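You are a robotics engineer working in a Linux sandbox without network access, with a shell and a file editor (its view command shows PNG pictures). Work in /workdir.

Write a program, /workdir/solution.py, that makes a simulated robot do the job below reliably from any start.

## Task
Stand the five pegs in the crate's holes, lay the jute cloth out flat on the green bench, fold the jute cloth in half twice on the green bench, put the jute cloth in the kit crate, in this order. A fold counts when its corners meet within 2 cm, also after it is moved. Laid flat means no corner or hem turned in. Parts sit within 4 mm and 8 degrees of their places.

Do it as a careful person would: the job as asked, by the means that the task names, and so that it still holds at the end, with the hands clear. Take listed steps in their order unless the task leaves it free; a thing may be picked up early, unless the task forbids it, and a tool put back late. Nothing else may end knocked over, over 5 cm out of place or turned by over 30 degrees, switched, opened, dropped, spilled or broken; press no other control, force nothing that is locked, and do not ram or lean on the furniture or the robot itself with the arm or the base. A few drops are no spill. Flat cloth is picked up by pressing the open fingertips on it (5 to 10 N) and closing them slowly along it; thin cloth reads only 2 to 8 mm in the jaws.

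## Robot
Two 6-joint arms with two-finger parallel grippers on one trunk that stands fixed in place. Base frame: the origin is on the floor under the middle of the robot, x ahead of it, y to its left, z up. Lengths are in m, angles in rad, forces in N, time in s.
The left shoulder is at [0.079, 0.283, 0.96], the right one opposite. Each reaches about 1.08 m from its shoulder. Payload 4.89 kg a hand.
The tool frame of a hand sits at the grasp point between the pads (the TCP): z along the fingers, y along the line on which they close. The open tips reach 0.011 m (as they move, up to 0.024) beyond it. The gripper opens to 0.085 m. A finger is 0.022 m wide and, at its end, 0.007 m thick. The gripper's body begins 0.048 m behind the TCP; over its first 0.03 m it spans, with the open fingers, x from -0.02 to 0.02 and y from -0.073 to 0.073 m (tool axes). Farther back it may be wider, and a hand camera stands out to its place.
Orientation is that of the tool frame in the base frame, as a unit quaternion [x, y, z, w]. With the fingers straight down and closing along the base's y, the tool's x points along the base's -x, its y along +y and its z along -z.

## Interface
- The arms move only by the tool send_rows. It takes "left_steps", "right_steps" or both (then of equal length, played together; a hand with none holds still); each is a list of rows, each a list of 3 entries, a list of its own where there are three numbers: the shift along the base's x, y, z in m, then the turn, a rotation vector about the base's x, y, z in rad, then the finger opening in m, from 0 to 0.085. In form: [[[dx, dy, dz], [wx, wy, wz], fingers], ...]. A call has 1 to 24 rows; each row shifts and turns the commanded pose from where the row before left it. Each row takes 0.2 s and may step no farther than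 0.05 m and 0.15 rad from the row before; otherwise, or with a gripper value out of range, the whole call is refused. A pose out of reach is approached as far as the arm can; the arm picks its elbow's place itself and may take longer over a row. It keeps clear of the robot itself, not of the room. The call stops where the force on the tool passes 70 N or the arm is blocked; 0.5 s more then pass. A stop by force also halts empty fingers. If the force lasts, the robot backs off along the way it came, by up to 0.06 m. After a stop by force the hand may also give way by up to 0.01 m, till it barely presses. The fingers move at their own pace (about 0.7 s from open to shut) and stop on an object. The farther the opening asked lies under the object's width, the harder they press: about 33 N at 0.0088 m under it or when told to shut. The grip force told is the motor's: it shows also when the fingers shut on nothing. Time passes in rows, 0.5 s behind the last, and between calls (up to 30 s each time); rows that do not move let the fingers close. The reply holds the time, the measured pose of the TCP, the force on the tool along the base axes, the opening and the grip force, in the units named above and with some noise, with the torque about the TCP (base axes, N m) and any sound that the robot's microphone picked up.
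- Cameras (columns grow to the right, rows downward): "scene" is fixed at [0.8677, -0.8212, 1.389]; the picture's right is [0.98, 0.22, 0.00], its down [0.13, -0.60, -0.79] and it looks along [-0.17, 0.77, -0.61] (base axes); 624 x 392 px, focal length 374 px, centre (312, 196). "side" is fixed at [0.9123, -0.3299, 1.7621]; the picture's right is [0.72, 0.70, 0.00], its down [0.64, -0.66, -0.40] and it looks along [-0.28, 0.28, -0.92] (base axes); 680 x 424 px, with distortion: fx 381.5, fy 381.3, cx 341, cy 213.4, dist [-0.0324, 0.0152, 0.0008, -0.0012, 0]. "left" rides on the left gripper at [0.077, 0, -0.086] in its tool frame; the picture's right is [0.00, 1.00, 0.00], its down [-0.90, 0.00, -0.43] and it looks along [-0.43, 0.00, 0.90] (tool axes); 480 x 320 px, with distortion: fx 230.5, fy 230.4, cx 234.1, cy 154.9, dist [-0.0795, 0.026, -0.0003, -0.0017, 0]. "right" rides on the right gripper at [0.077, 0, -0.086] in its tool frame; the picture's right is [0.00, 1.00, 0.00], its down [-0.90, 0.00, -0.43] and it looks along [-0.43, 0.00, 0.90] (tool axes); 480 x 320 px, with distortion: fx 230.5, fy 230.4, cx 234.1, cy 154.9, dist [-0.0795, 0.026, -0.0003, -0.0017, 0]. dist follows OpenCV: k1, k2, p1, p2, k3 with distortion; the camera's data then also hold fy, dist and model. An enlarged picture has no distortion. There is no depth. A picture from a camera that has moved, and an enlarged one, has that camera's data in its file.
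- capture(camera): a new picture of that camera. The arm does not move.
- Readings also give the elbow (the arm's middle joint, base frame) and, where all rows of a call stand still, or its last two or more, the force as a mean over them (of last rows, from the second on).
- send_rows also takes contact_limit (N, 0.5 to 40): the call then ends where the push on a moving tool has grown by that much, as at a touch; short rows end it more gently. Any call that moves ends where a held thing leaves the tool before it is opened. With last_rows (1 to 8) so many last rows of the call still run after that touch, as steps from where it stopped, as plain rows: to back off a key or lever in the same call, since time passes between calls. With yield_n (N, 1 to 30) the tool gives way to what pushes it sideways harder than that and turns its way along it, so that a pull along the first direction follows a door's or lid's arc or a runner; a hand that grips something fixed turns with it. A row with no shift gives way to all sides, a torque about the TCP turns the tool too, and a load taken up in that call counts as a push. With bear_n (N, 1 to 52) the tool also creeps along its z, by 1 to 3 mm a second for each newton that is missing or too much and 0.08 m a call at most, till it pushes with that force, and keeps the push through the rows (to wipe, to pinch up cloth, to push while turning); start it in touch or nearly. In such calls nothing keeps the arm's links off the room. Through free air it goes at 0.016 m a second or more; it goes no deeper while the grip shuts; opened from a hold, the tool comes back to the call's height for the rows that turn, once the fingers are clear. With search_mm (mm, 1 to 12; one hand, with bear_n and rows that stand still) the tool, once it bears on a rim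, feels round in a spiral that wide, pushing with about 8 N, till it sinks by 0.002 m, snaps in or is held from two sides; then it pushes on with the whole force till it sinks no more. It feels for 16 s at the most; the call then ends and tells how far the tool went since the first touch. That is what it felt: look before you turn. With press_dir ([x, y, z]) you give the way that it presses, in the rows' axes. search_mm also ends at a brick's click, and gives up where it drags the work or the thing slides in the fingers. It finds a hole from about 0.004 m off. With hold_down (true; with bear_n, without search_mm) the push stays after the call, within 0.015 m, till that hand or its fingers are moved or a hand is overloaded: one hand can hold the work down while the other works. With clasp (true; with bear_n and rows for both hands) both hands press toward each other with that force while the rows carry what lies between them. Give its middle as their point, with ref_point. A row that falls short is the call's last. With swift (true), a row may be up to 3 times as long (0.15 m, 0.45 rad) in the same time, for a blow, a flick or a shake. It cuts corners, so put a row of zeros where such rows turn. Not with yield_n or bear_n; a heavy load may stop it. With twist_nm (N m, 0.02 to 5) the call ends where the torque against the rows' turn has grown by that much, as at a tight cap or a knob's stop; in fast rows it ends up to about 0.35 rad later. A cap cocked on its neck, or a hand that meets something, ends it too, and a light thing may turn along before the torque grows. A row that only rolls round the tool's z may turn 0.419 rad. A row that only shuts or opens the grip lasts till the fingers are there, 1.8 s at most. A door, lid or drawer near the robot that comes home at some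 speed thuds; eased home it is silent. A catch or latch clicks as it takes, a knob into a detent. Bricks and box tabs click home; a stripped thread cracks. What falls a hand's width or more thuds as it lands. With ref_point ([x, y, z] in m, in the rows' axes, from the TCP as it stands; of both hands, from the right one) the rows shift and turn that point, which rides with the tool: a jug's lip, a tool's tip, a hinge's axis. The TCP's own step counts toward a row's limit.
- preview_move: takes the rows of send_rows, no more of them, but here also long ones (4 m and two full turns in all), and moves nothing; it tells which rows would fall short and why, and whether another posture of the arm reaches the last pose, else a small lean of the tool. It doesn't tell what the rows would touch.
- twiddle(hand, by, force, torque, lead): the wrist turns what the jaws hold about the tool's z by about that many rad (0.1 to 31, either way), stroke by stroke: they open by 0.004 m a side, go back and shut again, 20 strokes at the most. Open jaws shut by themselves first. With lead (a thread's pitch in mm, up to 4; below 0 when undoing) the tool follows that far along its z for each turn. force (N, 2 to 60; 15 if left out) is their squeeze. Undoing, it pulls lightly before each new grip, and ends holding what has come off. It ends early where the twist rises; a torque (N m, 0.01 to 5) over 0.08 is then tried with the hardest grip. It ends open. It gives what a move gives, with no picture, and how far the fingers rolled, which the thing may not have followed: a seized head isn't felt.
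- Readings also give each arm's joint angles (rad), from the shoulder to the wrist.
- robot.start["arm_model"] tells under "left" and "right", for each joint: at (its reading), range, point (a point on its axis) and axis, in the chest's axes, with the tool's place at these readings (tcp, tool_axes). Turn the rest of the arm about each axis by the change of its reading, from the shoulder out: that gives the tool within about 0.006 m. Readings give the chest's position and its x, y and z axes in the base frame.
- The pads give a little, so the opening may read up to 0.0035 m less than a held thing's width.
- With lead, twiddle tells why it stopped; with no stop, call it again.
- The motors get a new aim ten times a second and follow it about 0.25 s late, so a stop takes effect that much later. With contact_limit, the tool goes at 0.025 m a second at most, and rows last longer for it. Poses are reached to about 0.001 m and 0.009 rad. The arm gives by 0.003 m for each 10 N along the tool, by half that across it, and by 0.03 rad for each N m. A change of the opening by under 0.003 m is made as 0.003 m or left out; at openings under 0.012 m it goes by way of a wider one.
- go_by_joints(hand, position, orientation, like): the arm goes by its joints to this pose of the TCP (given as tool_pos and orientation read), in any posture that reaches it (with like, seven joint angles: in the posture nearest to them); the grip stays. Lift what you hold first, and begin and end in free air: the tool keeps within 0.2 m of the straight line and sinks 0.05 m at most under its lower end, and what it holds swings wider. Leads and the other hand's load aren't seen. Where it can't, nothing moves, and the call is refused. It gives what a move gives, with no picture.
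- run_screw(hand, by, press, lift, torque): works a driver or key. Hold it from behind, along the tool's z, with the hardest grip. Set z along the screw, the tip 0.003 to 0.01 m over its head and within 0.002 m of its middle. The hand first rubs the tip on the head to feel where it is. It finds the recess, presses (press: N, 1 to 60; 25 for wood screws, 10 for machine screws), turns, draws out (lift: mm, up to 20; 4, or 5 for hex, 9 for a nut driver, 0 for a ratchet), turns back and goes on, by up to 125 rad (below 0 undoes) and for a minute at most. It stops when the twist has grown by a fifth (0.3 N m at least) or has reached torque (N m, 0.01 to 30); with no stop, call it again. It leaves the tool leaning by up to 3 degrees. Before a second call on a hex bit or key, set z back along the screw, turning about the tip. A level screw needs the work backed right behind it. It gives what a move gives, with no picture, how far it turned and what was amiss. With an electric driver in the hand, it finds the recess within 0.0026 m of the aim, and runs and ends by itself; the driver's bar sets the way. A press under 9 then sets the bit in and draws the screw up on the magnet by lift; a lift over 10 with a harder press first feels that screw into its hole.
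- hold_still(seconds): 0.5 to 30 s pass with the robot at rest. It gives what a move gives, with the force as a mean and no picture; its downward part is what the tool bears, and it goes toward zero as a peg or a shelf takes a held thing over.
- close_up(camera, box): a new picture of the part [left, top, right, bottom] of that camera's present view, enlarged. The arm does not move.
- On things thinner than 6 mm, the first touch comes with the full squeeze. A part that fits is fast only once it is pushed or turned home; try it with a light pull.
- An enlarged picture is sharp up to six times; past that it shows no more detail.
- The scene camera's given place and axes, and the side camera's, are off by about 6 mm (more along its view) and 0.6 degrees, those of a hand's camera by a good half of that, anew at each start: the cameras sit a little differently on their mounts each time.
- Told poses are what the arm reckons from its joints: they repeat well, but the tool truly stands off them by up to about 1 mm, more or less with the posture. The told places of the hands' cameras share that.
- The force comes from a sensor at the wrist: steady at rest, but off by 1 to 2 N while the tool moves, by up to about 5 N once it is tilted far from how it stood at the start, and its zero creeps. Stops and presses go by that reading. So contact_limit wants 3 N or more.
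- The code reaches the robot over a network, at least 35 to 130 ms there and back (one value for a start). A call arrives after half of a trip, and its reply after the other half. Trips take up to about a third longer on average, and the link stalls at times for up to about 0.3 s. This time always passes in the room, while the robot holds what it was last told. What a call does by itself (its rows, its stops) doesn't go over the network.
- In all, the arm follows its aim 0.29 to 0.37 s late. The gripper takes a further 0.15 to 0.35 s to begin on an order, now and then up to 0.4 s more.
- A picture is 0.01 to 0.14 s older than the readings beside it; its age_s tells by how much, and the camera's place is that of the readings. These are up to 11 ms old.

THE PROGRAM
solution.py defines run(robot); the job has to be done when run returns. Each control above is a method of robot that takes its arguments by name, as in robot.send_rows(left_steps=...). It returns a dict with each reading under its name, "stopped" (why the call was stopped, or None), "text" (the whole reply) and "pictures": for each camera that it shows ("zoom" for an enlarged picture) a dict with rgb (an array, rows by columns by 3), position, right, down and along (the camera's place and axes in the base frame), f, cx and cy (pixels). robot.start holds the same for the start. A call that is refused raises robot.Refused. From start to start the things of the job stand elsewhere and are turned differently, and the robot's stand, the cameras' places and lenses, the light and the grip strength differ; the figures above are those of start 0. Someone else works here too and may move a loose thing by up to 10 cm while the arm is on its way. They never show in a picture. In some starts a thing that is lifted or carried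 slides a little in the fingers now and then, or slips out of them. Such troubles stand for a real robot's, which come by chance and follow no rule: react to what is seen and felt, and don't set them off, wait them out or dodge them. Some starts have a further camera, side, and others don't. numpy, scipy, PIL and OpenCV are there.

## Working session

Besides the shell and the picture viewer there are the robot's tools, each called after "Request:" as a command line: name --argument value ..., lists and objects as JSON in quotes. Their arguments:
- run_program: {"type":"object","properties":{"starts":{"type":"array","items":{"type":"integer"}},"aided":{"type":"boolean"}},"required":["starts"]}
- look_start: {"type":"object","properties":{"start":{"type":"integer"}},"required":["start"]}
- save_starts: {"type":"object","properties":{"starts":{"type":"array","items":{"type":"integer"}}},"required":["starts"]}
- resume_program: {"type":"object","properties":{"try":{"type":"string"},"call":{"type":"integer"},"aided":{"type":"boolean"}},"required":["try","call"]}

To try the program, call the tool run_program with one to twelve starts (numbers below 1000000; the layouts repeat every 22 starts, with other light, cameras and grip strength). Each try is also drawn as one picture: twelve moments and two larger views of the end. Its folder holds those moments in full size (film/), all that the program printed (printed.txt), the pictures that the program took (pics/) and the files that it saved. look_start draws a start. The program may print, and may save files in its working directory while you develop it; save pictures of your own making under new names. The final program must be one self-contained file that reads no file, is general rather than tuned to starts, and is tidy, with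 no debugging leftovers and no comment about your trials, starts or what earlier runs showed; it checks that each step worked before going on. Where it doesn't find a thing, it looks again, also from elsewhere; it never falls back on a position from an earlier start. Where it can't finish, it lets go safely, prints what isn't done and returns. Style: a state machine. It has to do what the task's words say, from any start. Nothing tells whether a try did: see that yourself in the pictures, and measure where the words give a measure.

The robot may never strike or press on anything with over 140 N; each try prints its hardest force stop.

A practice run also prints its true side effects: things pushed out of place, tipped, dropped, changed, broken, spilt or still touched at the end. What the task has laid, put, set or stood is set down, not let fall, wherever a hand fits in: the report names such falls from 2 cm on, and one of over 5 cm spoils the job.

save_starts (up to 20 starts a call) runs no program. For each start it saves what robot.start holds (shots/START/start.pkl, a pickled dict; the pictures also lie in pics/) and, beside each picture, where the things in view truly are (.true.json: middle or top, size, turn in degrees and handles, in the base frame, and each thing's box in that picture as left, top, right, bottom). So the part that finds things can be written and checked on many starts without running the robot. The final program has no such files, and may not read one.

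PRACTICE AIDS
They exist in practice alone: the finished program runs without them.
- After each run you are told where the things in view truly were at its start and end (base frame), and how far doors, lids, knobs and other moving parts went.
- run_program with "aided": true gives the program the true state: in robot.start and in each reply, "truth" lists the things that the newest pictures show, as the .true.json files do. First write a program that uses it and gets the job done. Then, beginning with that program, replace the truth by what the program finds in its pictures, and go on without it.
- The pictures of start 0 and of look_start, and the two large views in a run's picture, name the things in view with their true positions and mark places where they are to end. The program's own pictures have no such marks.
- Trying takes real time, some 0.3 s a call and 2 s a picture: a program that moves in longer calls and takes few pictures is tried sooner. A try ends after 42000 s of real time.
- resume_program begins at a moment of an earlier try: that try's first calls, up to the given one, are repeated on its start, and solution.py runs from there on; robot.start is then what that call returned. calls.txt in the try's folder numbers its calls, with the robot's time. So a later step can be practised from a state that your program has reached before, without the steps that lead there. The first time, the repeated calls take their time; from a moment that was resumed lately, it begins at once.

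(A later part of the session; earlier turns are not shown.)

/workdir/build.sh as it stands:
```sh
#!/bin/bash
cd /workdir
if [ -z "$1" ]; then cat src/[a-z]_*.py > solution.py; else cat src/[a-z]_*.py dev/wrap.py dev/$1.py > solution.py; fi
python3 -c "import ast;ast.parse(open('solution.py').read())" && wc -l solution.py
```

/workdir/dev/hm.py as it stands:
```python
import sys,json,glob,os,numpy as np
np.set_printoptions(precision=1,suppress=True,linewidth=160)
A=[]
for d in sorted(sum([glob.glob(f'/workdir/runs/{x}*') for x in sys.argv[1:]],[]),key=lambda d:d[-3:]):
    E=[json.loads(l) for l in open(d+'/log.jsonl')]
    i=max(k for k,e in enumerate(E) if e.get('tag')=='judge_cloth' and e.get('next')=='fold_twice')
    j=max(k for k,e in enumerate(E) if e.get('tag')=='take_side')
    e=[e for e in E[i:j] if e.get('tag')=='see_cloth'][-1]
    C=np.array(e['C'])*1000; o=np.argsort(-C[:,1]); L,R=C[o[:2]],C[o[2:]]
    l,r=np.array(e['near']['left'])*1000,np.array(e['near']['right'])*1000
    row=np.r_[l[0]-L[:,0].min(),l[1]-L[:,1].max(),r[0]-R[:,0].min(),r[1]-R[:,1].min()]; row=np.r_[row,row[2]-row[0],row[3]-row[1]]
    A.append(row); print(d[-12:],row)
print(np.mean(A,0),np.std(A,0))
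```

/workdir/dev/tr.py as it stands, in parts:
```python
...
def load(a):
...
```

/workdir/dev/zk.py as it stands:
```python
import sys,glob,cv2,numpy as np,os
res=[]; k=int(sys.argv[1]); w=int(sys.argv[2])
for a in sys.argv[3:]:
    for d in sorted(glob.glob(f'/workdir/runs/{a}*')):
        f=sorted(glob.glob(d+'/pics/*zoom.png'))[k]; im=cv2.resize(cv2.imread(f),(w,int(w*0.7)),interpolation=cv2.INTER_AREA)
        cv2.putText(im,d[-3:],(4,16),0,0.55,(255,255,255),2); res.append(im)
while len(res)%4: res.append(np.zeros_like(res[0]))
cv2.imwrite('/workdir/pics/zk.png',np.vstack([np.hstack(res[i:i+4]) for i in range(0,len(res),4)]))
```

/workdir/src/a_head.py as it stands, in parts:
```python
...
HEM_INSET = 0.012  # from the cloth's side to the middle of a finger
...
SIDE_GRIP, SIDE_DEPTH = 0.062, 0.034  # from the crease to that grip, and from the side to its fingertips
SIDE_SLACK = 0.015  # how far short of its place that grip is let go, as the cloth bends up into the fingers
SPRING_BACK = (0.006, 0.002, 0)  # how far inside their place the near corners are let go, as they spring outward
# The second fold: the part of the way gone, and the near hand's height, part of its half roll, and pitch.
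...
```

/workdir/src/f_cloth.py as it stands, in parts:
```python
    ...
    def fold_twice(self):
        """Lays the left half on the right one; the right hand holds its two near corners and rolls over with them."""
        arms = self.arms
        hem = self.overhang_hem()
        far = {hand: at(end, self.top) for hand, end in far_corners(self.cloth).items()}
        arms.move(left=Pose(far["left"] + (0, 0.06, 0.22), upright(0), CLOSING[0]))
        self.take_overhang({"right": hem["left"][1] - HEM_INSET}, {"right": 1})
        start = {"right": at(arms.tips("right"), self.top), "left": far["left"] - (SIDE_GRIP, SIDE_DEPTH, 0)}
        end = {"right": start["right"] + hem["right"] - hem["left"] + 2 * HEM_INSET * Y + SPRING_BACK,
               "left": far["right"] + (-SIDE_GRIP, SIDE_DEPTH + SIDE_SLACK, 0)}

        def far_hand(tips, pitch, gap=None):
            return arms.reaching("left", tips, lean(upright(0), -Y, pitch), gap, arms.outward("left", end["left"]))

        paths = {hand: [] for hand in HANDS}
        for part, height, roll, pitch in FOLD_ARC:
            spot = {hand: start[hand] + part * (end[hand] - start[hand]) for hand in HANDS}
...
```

Request:
run_program --starts '[302,303,304,305,306,307,308,309,310,311,312,313]' --aided true

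```text
start 302: the program ran to its end; ended at 425 s after 247 calls; force stops 0; side effects: none; picture: runs/111_start302/film.png
truly, at the start (base frame, m): ground peg middle [0.802, 0.238, 0.798], turned -88.0 degrees; ground peg middle [0.836, 0.287, 0.798], turned -88.0 degrees; ground peg middle [0.874, 0.241, 0.798], turned -88.0 degrees; ground peg middle [0.908, 0.29, 0.798], turned -88.0 degrees; ground peg middle [0.946, 0.244, 0.798], turned -88.0 degrees; jute cloth middle [0.839, -0.001, 0.743], its own corners [[0.734, 0.187, 0.741], [0.658, -0.149, 0.742], [0.712, -0.057, 0.742], [0.854, 0.068, 0.743]], 56% lying open; green bench top [0.86, -0.01, 0.74], turned -90.0 degrees; kit crate top [0.839, -0.37, 0.745], turned -90.0 degrees; kit crate middle [0.82, -0.37, 0.76], turned -90.0 degrees
truly, at the end (base frame, m): ground peg middle [0.676, -0.467, 0.798], turned 106.0 degrees; ground peg middle [0.677, -0.323, 0.798], turned 104.0 degrees; ground peg middle [0.676, -0.419, 0.798], turned 105.0 degrees; ground peg middle [0.675, -0.275, 0.798], turned 103.0 degrees; ground peg middle [0.676, -0.371, 0.798], turned 105.0 degrees; jute cloth middle [0.839, -0.371, 0.75], its own corners [[0.742, -0.456, 0.754], [0.739, -0.462, 0.746], [0.739, -0.463, 0.748], [0.738, -0.456, 0.749]], 26% lying open; green bench top [0.86, -0.01, 0.74], turned -90.0 degrees; kit crate top [0.839, -0.37, 0.745], turned -90.0 degrees; kit crate middle [0.819, -0.371, 0.76], turned -90.0 degrees; peg block middle [0.875, 0.268, 0.757], turned -88.0 degrees

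start 303: the program ran to its end; ended at 410 s after 246 calls; force stops 0; side effects: none; picture: runs/111_start303/film.png
truly, at the start (base frame, m): ground peg middle [0.707, 0.3, 0.798], turned -76.0 degrees; ground peg middle [0.73, 0.355, 0.798], turned -76.0 degrees; ground peg middle [0.776, 0.317, 0.798], turned -76.0 degrees; ground peg middle [0.8, 0.373, 0.798], turned -76.0 degrees; ground peg middle [0.846, 0.335, 0.798], turned -76.0 degrees; jute cloth middle [0.798, 0.032, 0.743], its own corners [[0.654, 0.192, 0.741], [0.655, -0.152, 0.742], [0.686, -0.051, 0.742], [0.797, 0.102, 0.743]], 55% lying open; green bench top [0.86, 0.04, 0.74], turned -90.0 degrees; kit crate top [0.839, -0.32, 0.745], turned -90.0 degrees; peg block middle [0.771, 0.344, 0.757], turned -76.0 degrees; kit crate middle [0.82, -0.32, 0.76], turned -90.0 degrees
truly, at the end (base frame, m): ground peg middle [0.674, -0.415, 0.798], turned 115.0 degrees; ground peg middle [0.672, -0.272, 0.798], turned 108.0 degrees; ground peg middle [0.672, -0.368, 0.798], turned 111.0 degrees; ground peg middle [0.673, -0.224, 0.798], turned 108.0 degrees; ground peg middle [0.672, -0.32, 0.798], turned 109.0 degrees; jute cloth middle [0.828, -0.315, 0.75], its own corners [[0.739, -0.412, 0.752], [0.736, -0.414, 0.746], [0.737, -0.411, 0.748], [0.739, -0.41, 0.75]], 25% lying open; green bench top [0.86, 0.04, 0.74], turned -90.0 degrees; kit crate top [0.836, -0.32, 0.745], turned -90.0 degrees; kit crate middle [0.816, -0.32, 0.76], turned -90.0 degrees; peg block middle [0.771, 0.344, 0.757], turned -76.0 degrees

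start 304: the program ran to its end; ended at 423 s after 246 calls; force stops 0; side effects: none; picture: runs/111_start304/film.png
truly, at the start (base frame, m): ground peg middle [0.823, 0.242, 0.798], turned -76.0 degrees; ground peg middle [0.846, 0.297, 0.798], turned -76.0 degrees; ground peg middle [0.893, 0.259, 0.798], turned -76.0 degrees; ground peg middle [0.916, 0.314, 0.798], turned -76.0 degrees; ground peg middle [0.963, 0.276, 0.798], turned -76.0 degrees; jute cloth middle [0.827, 0.007, 0.744], its own corners [[0.655, 0.137, 0.741], [0.723, -0.2, 0.742], [0.734, -0.096, 0.742], [0.808, 0.076, 0.743]], 55% lying open; green bench top [0.86, -0.01, 0.74], turned -90.0 degrees; kit crate top [0.839, -0.37, 0.745], turned -90.0 degrees; kit crate middle [0.82, -0.37, 0.76], turned -90.0 degrees; peg block middle [0.888, 0.285, 0.757], turned -76.0 degrees
truly, at the end (base frame, m): ground peg middle [0.672, -0.466, 0.798], turned 117.0 degrees; ground peg middle [0.673, -0.371, 0.798], turned 111.0 degrees; ground peg middle [0.672, -0.419, 0.798], turned 115.0 degrees; ground peg middle [0.674, -0.273, 0.798], turned 111.0 degrees; ground peg middle [0.674, -0.322, 0.798], turned 111.0 degrees; jute cloth middle [0.828, -0.363, 0.749], its own corners [[0.738, -0.458, 0.753], [0.737, -0.463, 0.746], [0.737, -0.463, 0.748], [0.735, -0.455, 0.749]], 26% lying open; green bench top [0.86, -0.01, 0.74], turned -90.0 degrees; kit crate top [0.836, -0.371, 0.745], turned -90.0 degrees; kit crate middle [0.816, -0.371, 0.76], turned -90.0 degrees; peg block middle [0.888, 0.285, 0.757], turned -76.0 degrees

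start 305: the program ran to its end; ended at 418 s after 246 calls; force stops 0; side effects: none; picture: runs/111_start305/film.png
truly, at the start (base frame, m): ground peg middle [0.79, 0.254, 0.798], turned -107.0 degrees; ground peg middle [0.839, 0.29, 0.798], turned -107.0 degrees; ground peg middle [0.859, 0.233, 0.798], turned -107.0 degrees; ground peg middle [0.908, 0.268, 0.798], turned -107.0 degrees; ground peg middle [0.928, 0.212, 0.798], turned -107.0 degrees; jute cloth middle [0.829, 0.016, 0.744], its own corners [[0.701, 0.188, 0.741], [0.671, -0.155, 0.742], [0.71, -0.058, 0.742], [0.833, 0.085, 0.743]], 55% lying open; green bench top [0.86, -0.01, 0.74], turned -90.0 degrees; kit crate top [0.839, -0.37, 0.745], turned -90.0 degrees; kit crate middle [0.82, -0.37, 0.76], turned -90.0 degrees; peg block middle [0.868, 0.258, 0.757], turned -107.0 degrees
truly, at the end (base frame, m): ground peg middle [0.675, -0.369, 0.798], turned 86.0 degrees; ground peg middle [0.675, -0.274, 0.798], turned 81.0 degrees; ground peg middle [0.675, -0.465, 0.798], turned 85.0 degrees; ground peg middle [0.675, -0.322, 0.798], turned 82.0 degrees; ground peg middle [0.675, -0.418, 0.798], turned 86.0 degrees; jute cloth middle [0.833, -0.369, 0.75], its own corners [[0.74, -0.46, 0.753], [0.735, -0.463, 0.746], [0.734, -0.461, 0.747], [0.736, -0.458, 0.749]], 26% lying open; green bench top [0.86, -0.01, 0.74], turned -90.0 degrees; kit crate top [0.838, -0.37, 0.745], turned -90.0 degrees; kit crate middle [0.818, -0.37, 0.76], turned -90.0 degrees; peg block middle [0.868, 0.258, 0.757], turned -107.0 degrees

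start 306: the program ran to its end; ended at 417 s after 246 calls; force stops 0; side effects: none; picture: runs/111_start306/film.png
truly, at the start (base frame, m): ground peg middle [0.648, 0.292, 0.798], turned -87.0 degrees; ground peg middle [0.681, 0.341, 0.798], turned -87.0 degrees; ground peg middle [0.719, 0.295, 0.798], turned -87.0 degrees; ground peg middle [0.753, 0.344, 0.798], turned -87.0 degrees; ground peg middle [0.791, 0.298, 0.798], turned -87.0 degrees; jute cloth middle [0.81, -0.019, 0.744], its own corners [[0.655, 0.131, 0.741], [0.682, -0.213, 0.742], [0.706, -0.11, 0.742], [0.804, 0.05, 0.743]], 55% lying open; green bench top [0.86, -0.01, 0.74], turned -90.0 degrees; kit crate top [0.839, -0.37, 0.745], turned -90.0 degrees; peg block middle [0.72, 0.321, 0.757], turned -87.0 degrees; kit crate middle [0.82, -0.37, 0.76], turned -90.0 degrees
truly, at the end (base frame, m): ground peg middle [0.675, -0.37, 0.798], turned 105.0 degrees; ground peg middle [0.675, -0.274, 0.798], turned 102.0 degrees; ground peg middle [0.675, -0.418, 0.798], turned 104.0 degrees; ground peg middle [0.675, -0.322, 0.798], turned 100.0 degrees; ground peg middle [0.675, -0.466, 0.798], turned 103.0 degrees; jute cloth middle [0.83, -0.368, 0.752], its own corners [[0.741, -0.461, 0.753], [0.732, -0.458, 0.746], [0.733, -0.46, 0.748], [0.734, -0.458, 0.75]], 25% lying open; green bench top [0.86, -0.01, 0.74], turned -90.0 degrees; kit crate top [0.838, -0.37, 0.745], turned -90.0 degrees; kit crate middle [0.818, -0.37, 0.76], turned -90.0 degrees; peg block middle [0.72, 0.321, 0.757], turned -87.0 degrees

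start 307: the program ran to its end; ended at 421 s after 246 calls; force stops 0; side effects: none; picture: runs/111_start307/film.png
truly, at the start (base frame, m): ground peg middle [0.624, 0.374, 0.798], turned -95.0 degrees; ground peg middle [0.663, 0.419, 0.798], turned -95.0 degrees; ground peg middle [0.695, 0.368, 0.798], turned -95.0 degrees; ground peg middle [0.735, 0.413, 0.798], turned -95.0 degrees; ground peg middle [0.767, 0.362, 0.798], turned -95.0 degrees; jute cloth middle [0.831, 0.135, 0.744], its own corners [[0.669, 0.278, 0.741], [0.71, -0.063, 0.742], [0.73, 0.039, 0.742], [0.821, 0.203, 0.743]], 55% lying open; green bench top [0.86, 0.09, 0.74], turned -90.0 degrees; kit crate top [0.839, -0.27, 0.745], turned -90.0 degrees; peg block middle [0.699, 0.395, 0.757], turned -95.0 degrees; kit crate middle [0.82, -0.27, 0.76], turned -90.0 degrees
truly, at the end (base frame, m): ground peg middle [0.676, -0.222, 0.798], turned 90.0 degrees; ground peg middle [0.674, -0.174, 0.798], turned 85.0 degrees; ground peg middle [0.674, -0.317, 0.798], turned 91.0 degrees; ground peg middle [0.676, -0.27, 0.798], turned 86.0 degrees; ground peg middle [0.674, -0.365, 0.798], turned 90.0 degrees; jute cloth middle [0.83, -0.265, 0.75], its own corners [[0.739, -0.359, 0.753], [0.736, -0.362, 0.746], [0.737, -0.36, 0.748], [0.736, -0.357, 0.749]], 26% lying open; green bench top [0.86, 0.09, 0.74], turned -90.0 degrees; kit crate top [0.837, -0.27, 0.745], turned -90.0 degrees; kit crate middle [0.817, -0.27, 0.76], turned -90.0 degrees; peg block middle [0.699, 0.395, 0.757], turned -95.0 degrees

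start 308: the program ran to its end; ended at 427 s after 264 calls; force stops 0; side effects: none; picture: runs/111_start308/film.png
truly, at the start (base frame, m): ground peg middle [0.67, 0.26, 0.798], turned -82.0 degrees; ground peg middle [0.699, 0.313, 0.798], turned -82.0 degrees; ground peg middle [0.741, 0.27, 0.798], turned -82.0 degrees; ground peg middle [0.77, 0.323, 0.798], turned -82.0 degrees; ground peg middle [0.812, 0.28, 0.798], turned -82.0 degrees; jute cloth middle [0.791, -0.028, 0.743], its own corners [[0.688, 0.161, 0.741], [0.61, -0.175, 0.742], [0.663, -0.083, 0.742], [0.806, 0.04, 0.743]], 56% lying open; green bench top [0.86, -0.01, 0.74], turned -90.0 degrees; kit crate top [0.839, -0.37, 0.745], turned -90.0 degrees; peg block middle [0.739, 0.297, 0.757], turned -82.0 degrees
truly, at the end (base frame, m): ground peg middle [0.679, -0.37, 0.798], turned 112.0 degrees; ground peg middle [0.679, -0.273, 0.798], turned 105.0 degrees; ground peg middle [0.678, -0.466, 0.798], turned 109.0 degrees; ground peg middle [0.68, -0.322, 0.798], turned 104.0 degrees; ground peg middle [0.678, -0.418, 0.798], turned 105.0 degrees; jute cloth middle [0.832, -0.366, 0.75], its own corners [[0.744, -0.463, 0.753], [0.742, -0.464, 0.746], [0.742, -0.464, 0.748], [0.74, -0.46, 0.749]], 26% lying open; green bench top [0.86, -0.01, 0.74], turned -90.0 degrees; kit crate top [0.841, -0.37, 0.745], turned -90.0 degrees; kit crate middle [0.822, -0.37, 0.76], turned -90.0 degrees; peg block middle [0.739, 0.297, 0.757], turned -82.0 degrees
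set_peg: the peg's tip is not where it should be

start 309: the program ran to its end; ended at 453 s after 258 calls; force stops 0; side effects: none; picture: runs/111_start309/film.png
truly, at the start (base frame, m): ground peg middle [0.729, 0.13, 0.798], turned -68.0 degrees; ground peg middle [0.744, 0.188, 0.798], turned -68.0 degrees; ground peg middle [0.796, 0.157, 0.798], turned -68.0 degrees; ground peg middle [0.811, 0.215, 0.798], turned -68.0 degrees; ground peg middle [0.863, 0.184, 0.798], turned -68.0 degrees; jute cloth middle [0.834, -0.111, 0.743], its own corners [[0.655, 0.008, 0.741], [0.742, -0.325, 0.742], [0.747, -0.22, 0.742], [0.814, -0.041, 0.744]], 56% lying open; green bench top [0.91, -0.11, 0.74], turned -90.0 degrees; kit crate top [0.889, -0.47, 0.745], turned -90.0 degrees; peg block middle [0.787, 0.182, 0.757], turned -68.0 degrees
truly, at the end (base frame, m): ground peg middle [0.724, -0.566, 0.798], turned 136.0 degrees; ground peg middle [0.726, -0.421, 0.798], turned 132.0 degrees; ground peg middle [0.725, -0.518, 0.798], turned 133.0 degrees; ground peg middle [0.725, -0.374, 0.798], turned 130.0 degrees; ground peg middle [0.724, -0.47, 0.798], turned 130.0 degrees; jute cloth middle [0.889, -0.474, 0.75], its own corners [[0.792, -0.559, 0.752], [0.779, -0.562, 0.746], [0.78, -0.559, 0.748], [0.795, -0.561, 0.749]], 26% lying open; green bench top [0.91, -0.11, 0.74], turned -90.0 degrees; kit crate top [0.888, -0.47, 0.745], turned -90.0 degrees; kit crate middle [0.868, -0.47, 0.76], turned -90.0 degrees; peg block middle [0.787, 0.182, 0.757], turned -68.0 degrees

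start 310: the program ran to its end; ended at 432 s after 246 calls; force stops 0; side effects: none; picture: runs/111_start310/film.png
truly, at the start (base frame, m): ground peg middle [0.718, 0.284, 0.798], turned -72.0 degrees; ground peg middle [0.737, 0.34, 0.798], turned -72.0 degrees; ground peg middle [0.786, 0.306, 0.798], turned -72.0 degrees; ground peg middle [0.806, 0.363, 0.798], turned -72.0 degrees; ground peg middle [0.855, 0.328, 0.798], turned -72.0 degrees; jute cloth middle [0.778, -0.016, 0.744], its own corners [[0.634, 0.144, 0.741], [0.635, -0.2, 0.742], [0.666, -0.099, 0.742], [0.775, 0.054, 0.743]], 55% lying open; green bench top [0.86, -0.01, 0.74], turned -90.0 degrees; kit crate top [0.839, -0.37, 0.745], turned -90.0 degrees; kit crate middle [0.82, -0.37, 0.76], turned -90.0 degrees; peg block middle [0.779, 0.332, 0.757], turned -72.0 degrees
truly, at the end (base frame, m): ground peg middle [0.673, -0.466, 0.798], turned 119.0 degrees; ground peg middle [0.673, -0.322, 0.798], turned 114.0 degrees; ground peg middle [0.673, -0.418, 0.798], turned 112.0 degrees; ground peg middle [0.674, -0.273, 0.798], turned 100.0 degrees; ground peg middle [0.673, -0.369, 0.798], turned 115.0 degrees; jute cloth middle [0.828, -0.364, 0.75], its own corners [[0.739, -0.463, 0.753], [0.737, -0.462, 0.746], [0.737, -0.459, 0.748], [0.74, -0.46, 0.748]], 26% lying open; green bench top [0.86, -0.01, 0.74], turned -90.0 degrees; kit crate top [0.836, -0.37, 0.745], turned -90.0 degrees; kit crate middle [0.817, -0.37, 0.76], turned -90.0 degrees; peg block middle [0.779, 0.332, 0.757], turned -72.0 degrees

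start 311: the program ran to its end; ended at 406 s after 246 calls; force stops 0; side effects: none; picture: runs/111_start311/film.png
truly, at the start (base frame, m): ground peg middle [0.691, 0.36, 0.798], turned -127.0 degrees; ground peg middle [0.749, 0.376, 0.798], turned -127.0 degrees; ground peg middle [0.749, 0.316, 0.798], turned -127.0 degrees; ground peg middle [0.806, 0.333, 0.798], turned -127.0 degrees; ground peg middle [0.806, 0.273, 0.798], turned -127.0 degrees; jute cloth middle [0.867, -0.004, 0.744], its own corners [[0.724, 0.157, 0.741], [0.723, -0.187, 0.742], [0.755, -0.087, 0.742], [0.865, 0.066, 0.743]], 56% lying open; green bench top [0.86, -0.01, 0.74], turned -90.0 degrees; kit crate top [0.839, -0.37, 0.745], turned -90.0 degrees; kit crate middle [0.82, -0.37, 0.76], turned -90.0 degrees
truly, at the end (base frame, m): ground peg middle [0.674, -0.321, 0.798], turned 59.0 degrees; ground peg middle [0.673, -0.274, 0.798], turned 57.0 degrees; ground peg middle [0.675, -0.417, 0.798], turned 62.0 degrees; ground peg middle [0.673, -0.369, 0.798], turned 60.0 degrees; ground peg middle [0.673, -0.465, 0.798], turned 65.0 degrees; jute cloth middle [0.828, -0.363, 0.75], its own corners [[0.737, -0.458, 0.752], [0.735, -0.463, 0.746], [0.736, -0.462, 0.748], [0.733, -0.454, 0.748]], 26% lying open; green bench top [0.86, -0.01, 0.74], turned -90.0 degrees; kit crate top [0.836, -0.37, 0.745], turned -90.0 degrees; kit crate middle [0.816, -0.37, 0.76], turned -90.0 degrees; peg block middle [0.766, 0.336, 0.757], turned -127.0 degrees

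start 312: the program ran to its end; ended at 417 s after 247 calls; force stops 0; side effects: none; picture: runs/111_start312/film.png
truly, at the start (base frame, m): ground peg middle [0.696, 0.211, 0.798], turned -74.0 degrees; ground peg middle [0.718, 0.267, 0.798], turned -74.0 degrees; ground peg middle [0.765, 0.231, 0.798], turned -74.0 degrees; ground peg middle [0.787, 0.287, 0.798], turned -74.0 degrees; ground peg middle [0.835, 0.25, 0.798], turned -74.0 degrees; jute cloth middle [0.855, 0.004, 0.743], its own corners [[0.744, 0.189, 0.741], [0.679, -0.149, 0.742], [0.729, -0.056, 0.742], [0.867, 0.072, 0.744]], 56% lying open; green bench top [0.86, -0.01, 0.74], turned -90.0 degrees; kit crate top [0.839, -0.37, 0.745], turned -90.0 degrees; kit crate middle [0.82, -0.37, 0.76], turned -90.0 degrees; peg block middle [0.759, 0.257, 0.757], turned -74.0 degrees
truly, at the end (base frame, m): ground peg middle [0.677, -0.419, 0.798], turned 125.0 degrees; ground peg middle [0.676, -0.322, 0.798], turned 100.0 degrees; ground peg middle [0.677, -0.467, 0.798], turned 122.0 degrees; ground peg middle [0.677, -0.275, 0.798], turned 110.0 degrees; ground peg middle [0.677, -0.369, 0.798], turned 118.0 degrees; jute cloth middle [0.833, -0.372, 0.75], its own corners [[0.739, -0.46, 0.754], [0.734, -0.462, 0.746], [0.731, -0.461, 0.748], [0.732, -0.455, 0.749]], 26% lying open; green bench top [0.86, -0.01, 0.74], turned -90.0 degrees; kit crate top [0.839, -0.37, 0.745], turned -90.0 degrees; kit crate middle [0.819, -0.37, 0.76], turned -90.0 degrees; peg block middle [0.759, 0.256, 0.757], turned -74.0 degrees

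start 313: the program ran to its end; ended at 434 s after 247 calls; force stops 0; side effects: none; picture: runs/111_start313/film.png
truly, at the start (base frame, m): ground peg middle [0.826, 0.277, 0.798], turned -58.0 degrees; ground peg middle [0.83, 0.336, 0.798], turned -58.0 degrees; ground peg middle [0.887, 0.315, 0.798], turned -58.0 degrees; ground peg middle [0.891, 0.375, 0.798], turned -58.0 degrees; ground peg middle [0.947, 0.354, 0.798], turned -58.0 degrees; jute cloth middle [0.862, -0.003, 0.744], its own corners [[0.682, 0.116, 0.741], [0.769, -0.217, 0.742], [0.774, -0.111, 0.742], [0.843, 0.064, 0.743]], 56% lying open; green bench top [0.86, -0.01, 0.74], turned -90.0 degrees; kit crate top [0.839, -0.37, 0.745], turned -90.0 degrees; peg block middle [0.874, 0.338, 0.757], turned -58.0 degrees; kit crate middle [0.82, -0.37, 0.76], turned -90.0 degrees
truly, at the end (base frame, m): ground peg middle [0.677, -0.466, 0.798], turned 134.0 degrees; ground peg middle [0.675, -0.369, 0.798], turned 130.0 degrees; ground peg middle [0.674, -0.418, 0.798], turned 132.0 degrees; ground peg middle [0.675, -0.273, 0.798], turned 128.0 degrees; ground peg middle [0.675, -0.322, 0.798], turned 129.0 degrees; jute cloth middle [0.831, -0.367, 0.75], its own corners [[0.739, -0.461, 0.753], [0.739, -0.463, 0.746], [0.735, -0.461, 0.748], [0.738, -0.461, 0.751]], 26% lying open; green bench top [0.86, -0.01, 0.74], turned -90.0 degrees; kit crate top [0.838, -0.37, 0.745], turned -90.0 degrees; kit crate middle [0.818, -0.37, 0.76], turned -90.0 degrees; peg block middle [0.874, 0.338, 0.757], turned -58.0 degrees
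```

```bash
cd /workdir && python3 dev/tr.py 111 | grep -E 'twice#[45]|bench/slide#3|stow#'; python3 dev/tr.py 111 'fold_twice#4' 'fold_twice#5' 'stow#3' 'stow#4'; python3 dev/zk.py 1 340 111
```

```text
fold_twice#4               -2.6/1.6 +0.7/1.1 +2.8/4.0 +9.8/3.9 +1.4/2.1 -8.6/1.7 +1.7/2.7 +1.8/1.9 +29.6/2.5 +31.4/2.7
fold_twice#5               -2.7/1.3 +0.4/1.0 +0.8/4.0 +6.1/4.2 -1.3/2.2 -4.9/2.0 -3.2/2.9 +1.6/2.0 +9.8/2.3 +11.3/2.0
draw_onto_bench/slide#3    -2.2/1.5 +0.8/1.1 +0.8/4.7 +5.4/4.1 +0.7/2.5 -4.3/1.9 -0.8/3.5 +1.8/2.0 +6.8/0.8 +9.5/2.2
stow#2                     -0.2/0.6 +0.8/0.8 +1.2/2.0 +5.2/4.2 +0.7/0.9 -3.9/2.0 +1.7/1.5 +2.1/2.2 +3.5/2.9 +9.2/3.0
stow#3                     +0.6/0.5 +0.7/1.2 +1.1/0.9 +5.6/4.3 +1.1/0.6 -4.1/1.8 +2.8/0.7 +2.2/2.2 +2.5/3.2 +9.3/3.0
stow#4                     -0.2/1.6 +1.2/1.6 +1.5/4.5 +3.2/3.3 +2.8/2.9 -2.1/1.8 +4.0/3.5 +2.3/2.4 +6.9/0.6 +9.4/2.5
302  -3 +0  +2+11  +3 -9 ||  -3 -1  +0+11  -2 -5 ||  +0 +0  +1+10  +1 -4 ||  +0 -1  -1 +7  +4 +0
303  -2 +1  +5 +7  -1 -6 ||  -2 +1  +2 +3  -2 -3 ||  +0 +1  +2 +3  +1 -3 ||  +1 +3  +2 +1  +0 -2
304  -2 -1  -1+14  +3-10 ||  -3 +0  -2+11  +0 -6 ||  +1 -1  +0+11  +1 -5 ||  +0 +0  -2 +8  +3 -3
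305  -2 +2  +2+11  +2-10 ||  -3 +1  +0 +7  +0 -6 ||  +1 +2  +1 +5  +2 -4 ||  -1 +2  +2 +3  +4 -2
306  -2 -1  +2+11  +2 -9 ||  -2 -1  +1 +5  +1 -4 ||  +1 -1  +1 +5  +1 -4 ||  +1 -2  +1 +2  +7 -3
307  -2 +2  +1+10  +1 -8 ||  -2 +1  -1 +7  -2 -5 ||  +1 +1  +0 +7  +1 -4 ||  +1 +2  -1 +3  +3 -2
308  -3 +0  -1+13  +4-10 ||  -3 +0  -3 +8  +0 -6 ||  +0 +0  +1 +8  +1 -5 ||  +0 +0  -2 +4  +4 -3
309  -1 +2 +14 +1  -3 -6 ||  -1 +2 +13 -2  -7 -1 ||  +1 +2  +3 -3  +0 +0 ||  +1 +3 +15 -2  -3 +2
310  -2 +2  +4 +5  -2 -6 ||  -2 +2  +1 +0  -4 -4 ||  +1 +2  +1 +0  +0 -3 ||  +0 +3  +3 -1  -1 -3
311  -1 +0  -2+15  +2-11 ||  -1 -1  -3+12  +0 -9 ||  +1 -1  +0+12  +2 -8 ||  +1 +1  -3 +8  +4 -4
312  -4 +0  +3+12  +3-10 ||  -4 +0  +1 +8  +0 -7 ||  +0 +1  +1 +7  +2 -6 ||  -3 +1  +1 +6  +7 -5
313  -7 +1  +5 +7  +3 -8 ||  -6 +1  +1 +3  +0 -3 ||  +0 +2  +2 +2  +1 -3 ||  -4 +2  +3 +0  +1 +0
```

View /workdir/pics/zk.png

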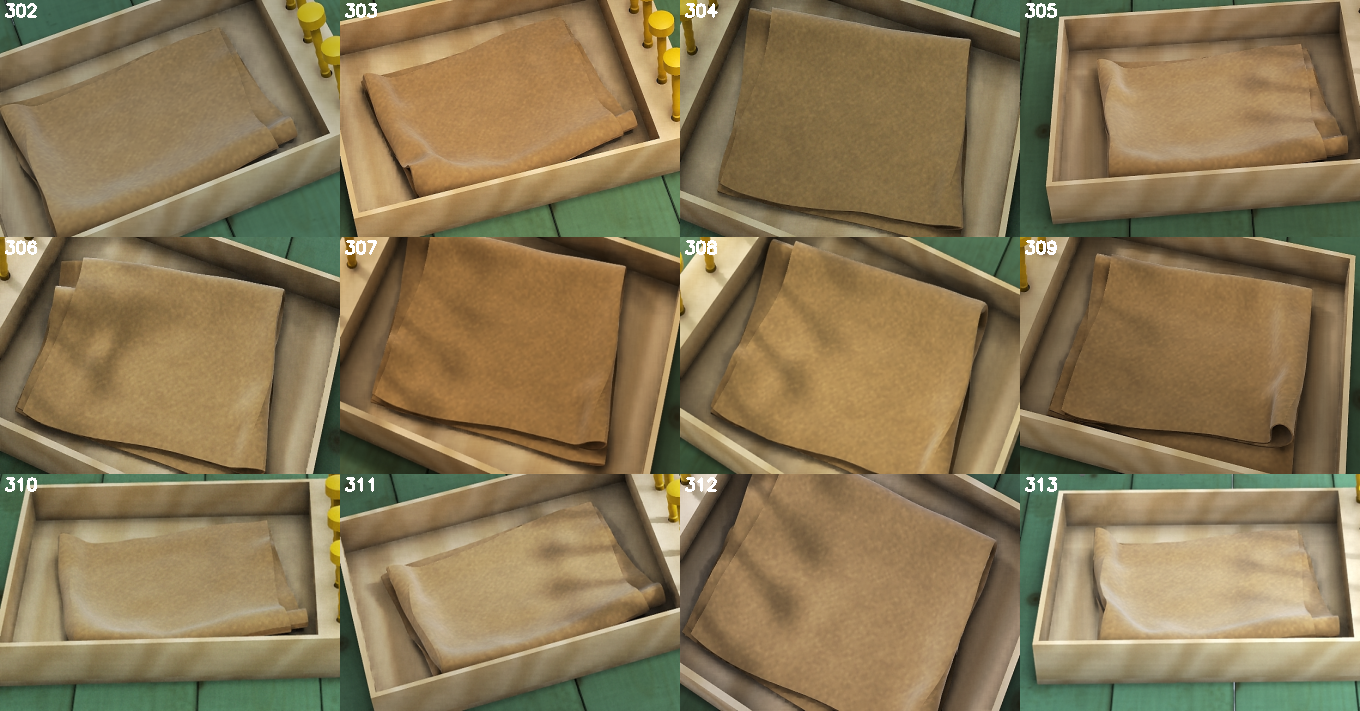

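```bash
cd /workdir && cp -r src src_bak_111 && python3 dev/hm.py 111; python3 - <<'EOF'
import json,numpy as np,sys
sys.path.insert(0,'dev'); from tr import load
np.set_printoptions(precision=0,suppress=True,linewidth=170)
R=load(['111_start309','105_start309','111_start310','111_start311'])
for n,S in R.items():
    print(n)
    for k in ('fold_twice#1','fold_twice/take_overhang#1','fold_twice/take_overhang#2','fold_twice/take_side#4','fold_twice#4'):
        print('  ',k[-12:],S[k][:,0],S[k][:,2],'tip',S[k+'t'][1])
EOF
grep -n "def mount_error" -A32 src/b_view.py src/c_see.py | cut -d- -f3- | head -40
```

```text
111_start302 [ 2.4  0.1  3.2 -0.9  0.8 -1. ]
111_start303 [ 2.1 -0.1  2.8  0.9  0.7  1. ]
111_start304 [ 2.5  2.3  2.  -0.8 -0.5 -3.1]
111_start305 [ 1.4  1.6  2.5  0.6  1.1 -1. ]
111_start306 [-0.4  1.1  2.4 -0.9  2.8 -2. ]
111_start307 [ 2.4  1.1  0.9  0.  -1.5 -1.1]
111_start308 [ 2.4  1.1  2.1 -0.9 -0.3 -2. ]
111_start309 [-1.2 -0.7  4.  -0.9  5.2 -0.2]
111_start310 [ 2.5 -0.9  3.3  0.1  0.8  1. ]
111_start311 [ 2.2  1.2  1.   0.2 -1.2 -1. ]
111_start312 [ 2.4  1.1  3.1  0.   0.7 -1.1]
111_start313 [ 1.4  1.4  4.9 -1.6  3.5 -3. ]
[ 1.7  0.8  2.7 -0.3  1.  -1.1] [1.2 0.9 1.1 0.7 1.9 1.3]
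105_start309
   fold_twice#1 [616. 614. 620. 617.] [732. 734. 743. 733.] tip [ 717. -273.  944.]
   e_overhang#1 [616. 614. 621. 615.] [732. 734. 748. 746.] tip [646.  62. 764.]
   e_overhang#2 [616. 614. 617. 613.] [732. 734. 751. 752.] tip [635.  64. 744.]
   /take_side#4 [616. 614. 620. 616.] [732. 734. 809. 808.] tip [639.  38. 800.]
   fold_twice#4 [615. 613. 624. 622.] [736. 738. 762. 764.] tip [ 644. -261.  757.]
111_start309
   fold_twice#1 [616. 615. 621. 618.] [733. 736. 743. 733.] tip [ 716. -273.  944.]
   e_overhang#1 [616. 615. 622. 616.] [733. 736. 747. 745.] tip [646.  60. 765.]
   e_overhang#2 [616. 615. 620. 615.] [733. 736. 750. 750.] tip [635.  62. 743.]
   /take_side#4 [617. 616. 623. 619.] [732. 735. 810. 811.] tip [638.  37. 801.]
   fold_twice#4 [614. 613. 627. 624.] [729. 732. 761. 763.] tip [ 644. -270.  756.]
111_start310
   fold_twice#1 [567. 565. 566. 566.] [733. 735. 741. 730.] tip [ 667. -180.  942.]
   e_overhang#1 [567. 565. 567. 564.] [733. 735. 749. 745.] tip [596. 157. 763.]
   e_overhang#2 [567. 565. 564. 561.] [733. 735. 752. 753.] tip [584. 157. 743.]
   /take_side#4 [567. 565. 567. 564.] [733. 733. 810. 810.] tip [587. 132. 800.]
   fold_twice#4 [567. 565. 569. 567.] [733. 734. 762. 763.] tip [ 590. -174.  755.]
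111_start311
   fold_twice#1 [565. 564. 566. 567.] [732. 734. 736. 730.] tip [ 664. -181.  945.]
   e_overhang#1 [565. 564. 566. 565.] [732. 734. 751. 746.] tip [593. 158. 766.]
   e_overhang#2 [565. 564. 560. 560.] [731. 734. 752. 751.] tip [582. 159. 743.]
   /take_side#4 [566. 565. 562. 563.] [731. 733. 808. 810.] tip [585. 134. 802.]
   fold_twice#4 [564. 563. 561. 563.] [733. 736. 764. 764.] tip [ 584. -173.  757.]
src/b_view.py:44:def mount_error(pictures, pos, rot):
    """How a hand's camera sits off its told place, from the outline of the fully open pads.

    Only edges that show in all the pictures count; pos and rot are the hand's pose at the last one.
    """
    stretches = (((-0.011, 0, -0.012), (-0.011, 0, 0.006)), ((-0.006, 0, 0.0112), (0.006, 0, 0.0112)),
                 ((0.0103, 0.001, 0.0093), (0.0103, 0.006, 0.0093)))
    outline = pos + rot.apply([(point + Y * FULL_GAP / 2) * (1, finger, 1)
                               for ends in stretches for finger in (-1, 1) for point in np.linspace(*ends, 10)])
    edges = np.min([sum(ndimage.gaussian_gradient_magnitude(np.float32(picture["rgb"])[..., k], 1) for k in range(3))
                    for picture in pictures], axis=0)
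    drawing = pictures[-1] | {"rgb": np.sqrt(edges)}

    def mount(values):
        return np.r_[values[:3], 0, 0, 20 * values[3]]

    def match(values, shifts):
        view = View(drawing, mount(values))
        return view.colours(outline - shifts[:, None] @ view.axes).sum(-1)

    shifts = np.mgrid[-12:13, -12:13, -18:19].reshape(3, -1).T * 0.001
    rough = np.r_[shifts[np.argmax(match(np.zeros(4), shifts))], 0]
    fit = optimize.minimize(lambda values: -match(values, np.zeros((1, 3)))[0], rough, method="Nelder-Mead",
                            options={"initial_simplex": rough + 0.0005 * np.eye(5, 4), "xatol": 2e-5, "fatol": 0.1})
    return mount(fit.x)


def bench_green(pictures):
    pixels = np.concatenate([np.reshape(p["rgb"], (-1, 3)) for p in pictures]).astype(float)
    green = pixels[pixels[:, 1] > 1.12 * np.maximum(pixels[:, 0], pixels[:, 2]) + 3]
    if len(green) < len(pixels) / 50:
        raise Setback("the green bench is not in sight")
    return np.median(green, axis=0)
```

```bash
cd /workdir && python3 - <<'EOF'
p='src/a_head.py'; s=open(p).read()
s=s.replace("SPRING_BACK = (0.006, 0.002, 0)","SPRING_BACK = 0.004").replace("SIDE_SLACK = 0.015","SIDE_SLACK = 0.014")
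open(p,'w').write(s)
p='src/f_cloth.py'; s=open(p).read()
assert '+ 2 * HEM_INSET * Y + SPRING_BACK,' in s
s=s.replace('+ 2 * HEM_INSET * Y + SPRING_BACK,','+ (SPRING_BACK, 2 * HEM_INSET, 0),')
open(p,'w').write(s)
EOF
./build.sh && diff solution.py runs/106_start314/solution.py; awk 'length>120' solution.py; md5sum solution.py
```

```text
1227 solution.py
48,49c48
< SIDE_SLACK = 0.014  # how far short of its place that grip is let go, as the cloth bends up into the fingers
< SPRING_BACK = 0.004  # how far inside their place the near corners are let go, as they spring outward
---
> SPRING_BACK = (0.012, 0.006, 0)  # how far inside their place the near corners are let go, as they spring outward
1060,1061c1059,1060
<         end = {"right": start["right"] + hem["right"] - hem["left"] + (SPRING_BACK, 2 * HEM_INSET, 0),
<                "left": far["right"] + (-SIDE_GRIP, SIDE_DEPTH + SIDE_SLACK, 0)}
---
>         end = {"right": start["right"] + hem["right"] - hem["left"] + 2 * HEM_INSET * Y + SPRING_BACK,
>                "left": far["right"] + (-SIDE_GRIP, SIDE_DEPTH, 0)}
1070c1069
<             paths["left"].append(far_hand(spot["left"] + (0.009 + 0.7 * height) * Z, SIDE_PITCH - 0.6 * part))
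---
>             paths["left"].append(far_hand(spot["left"] + (0.008 + 0.85 * height) * Z, SIDE_PITCH - 0.6 * part))
faf6c4e667d4b80d8bda9fa91ad8a974  solution.py
```

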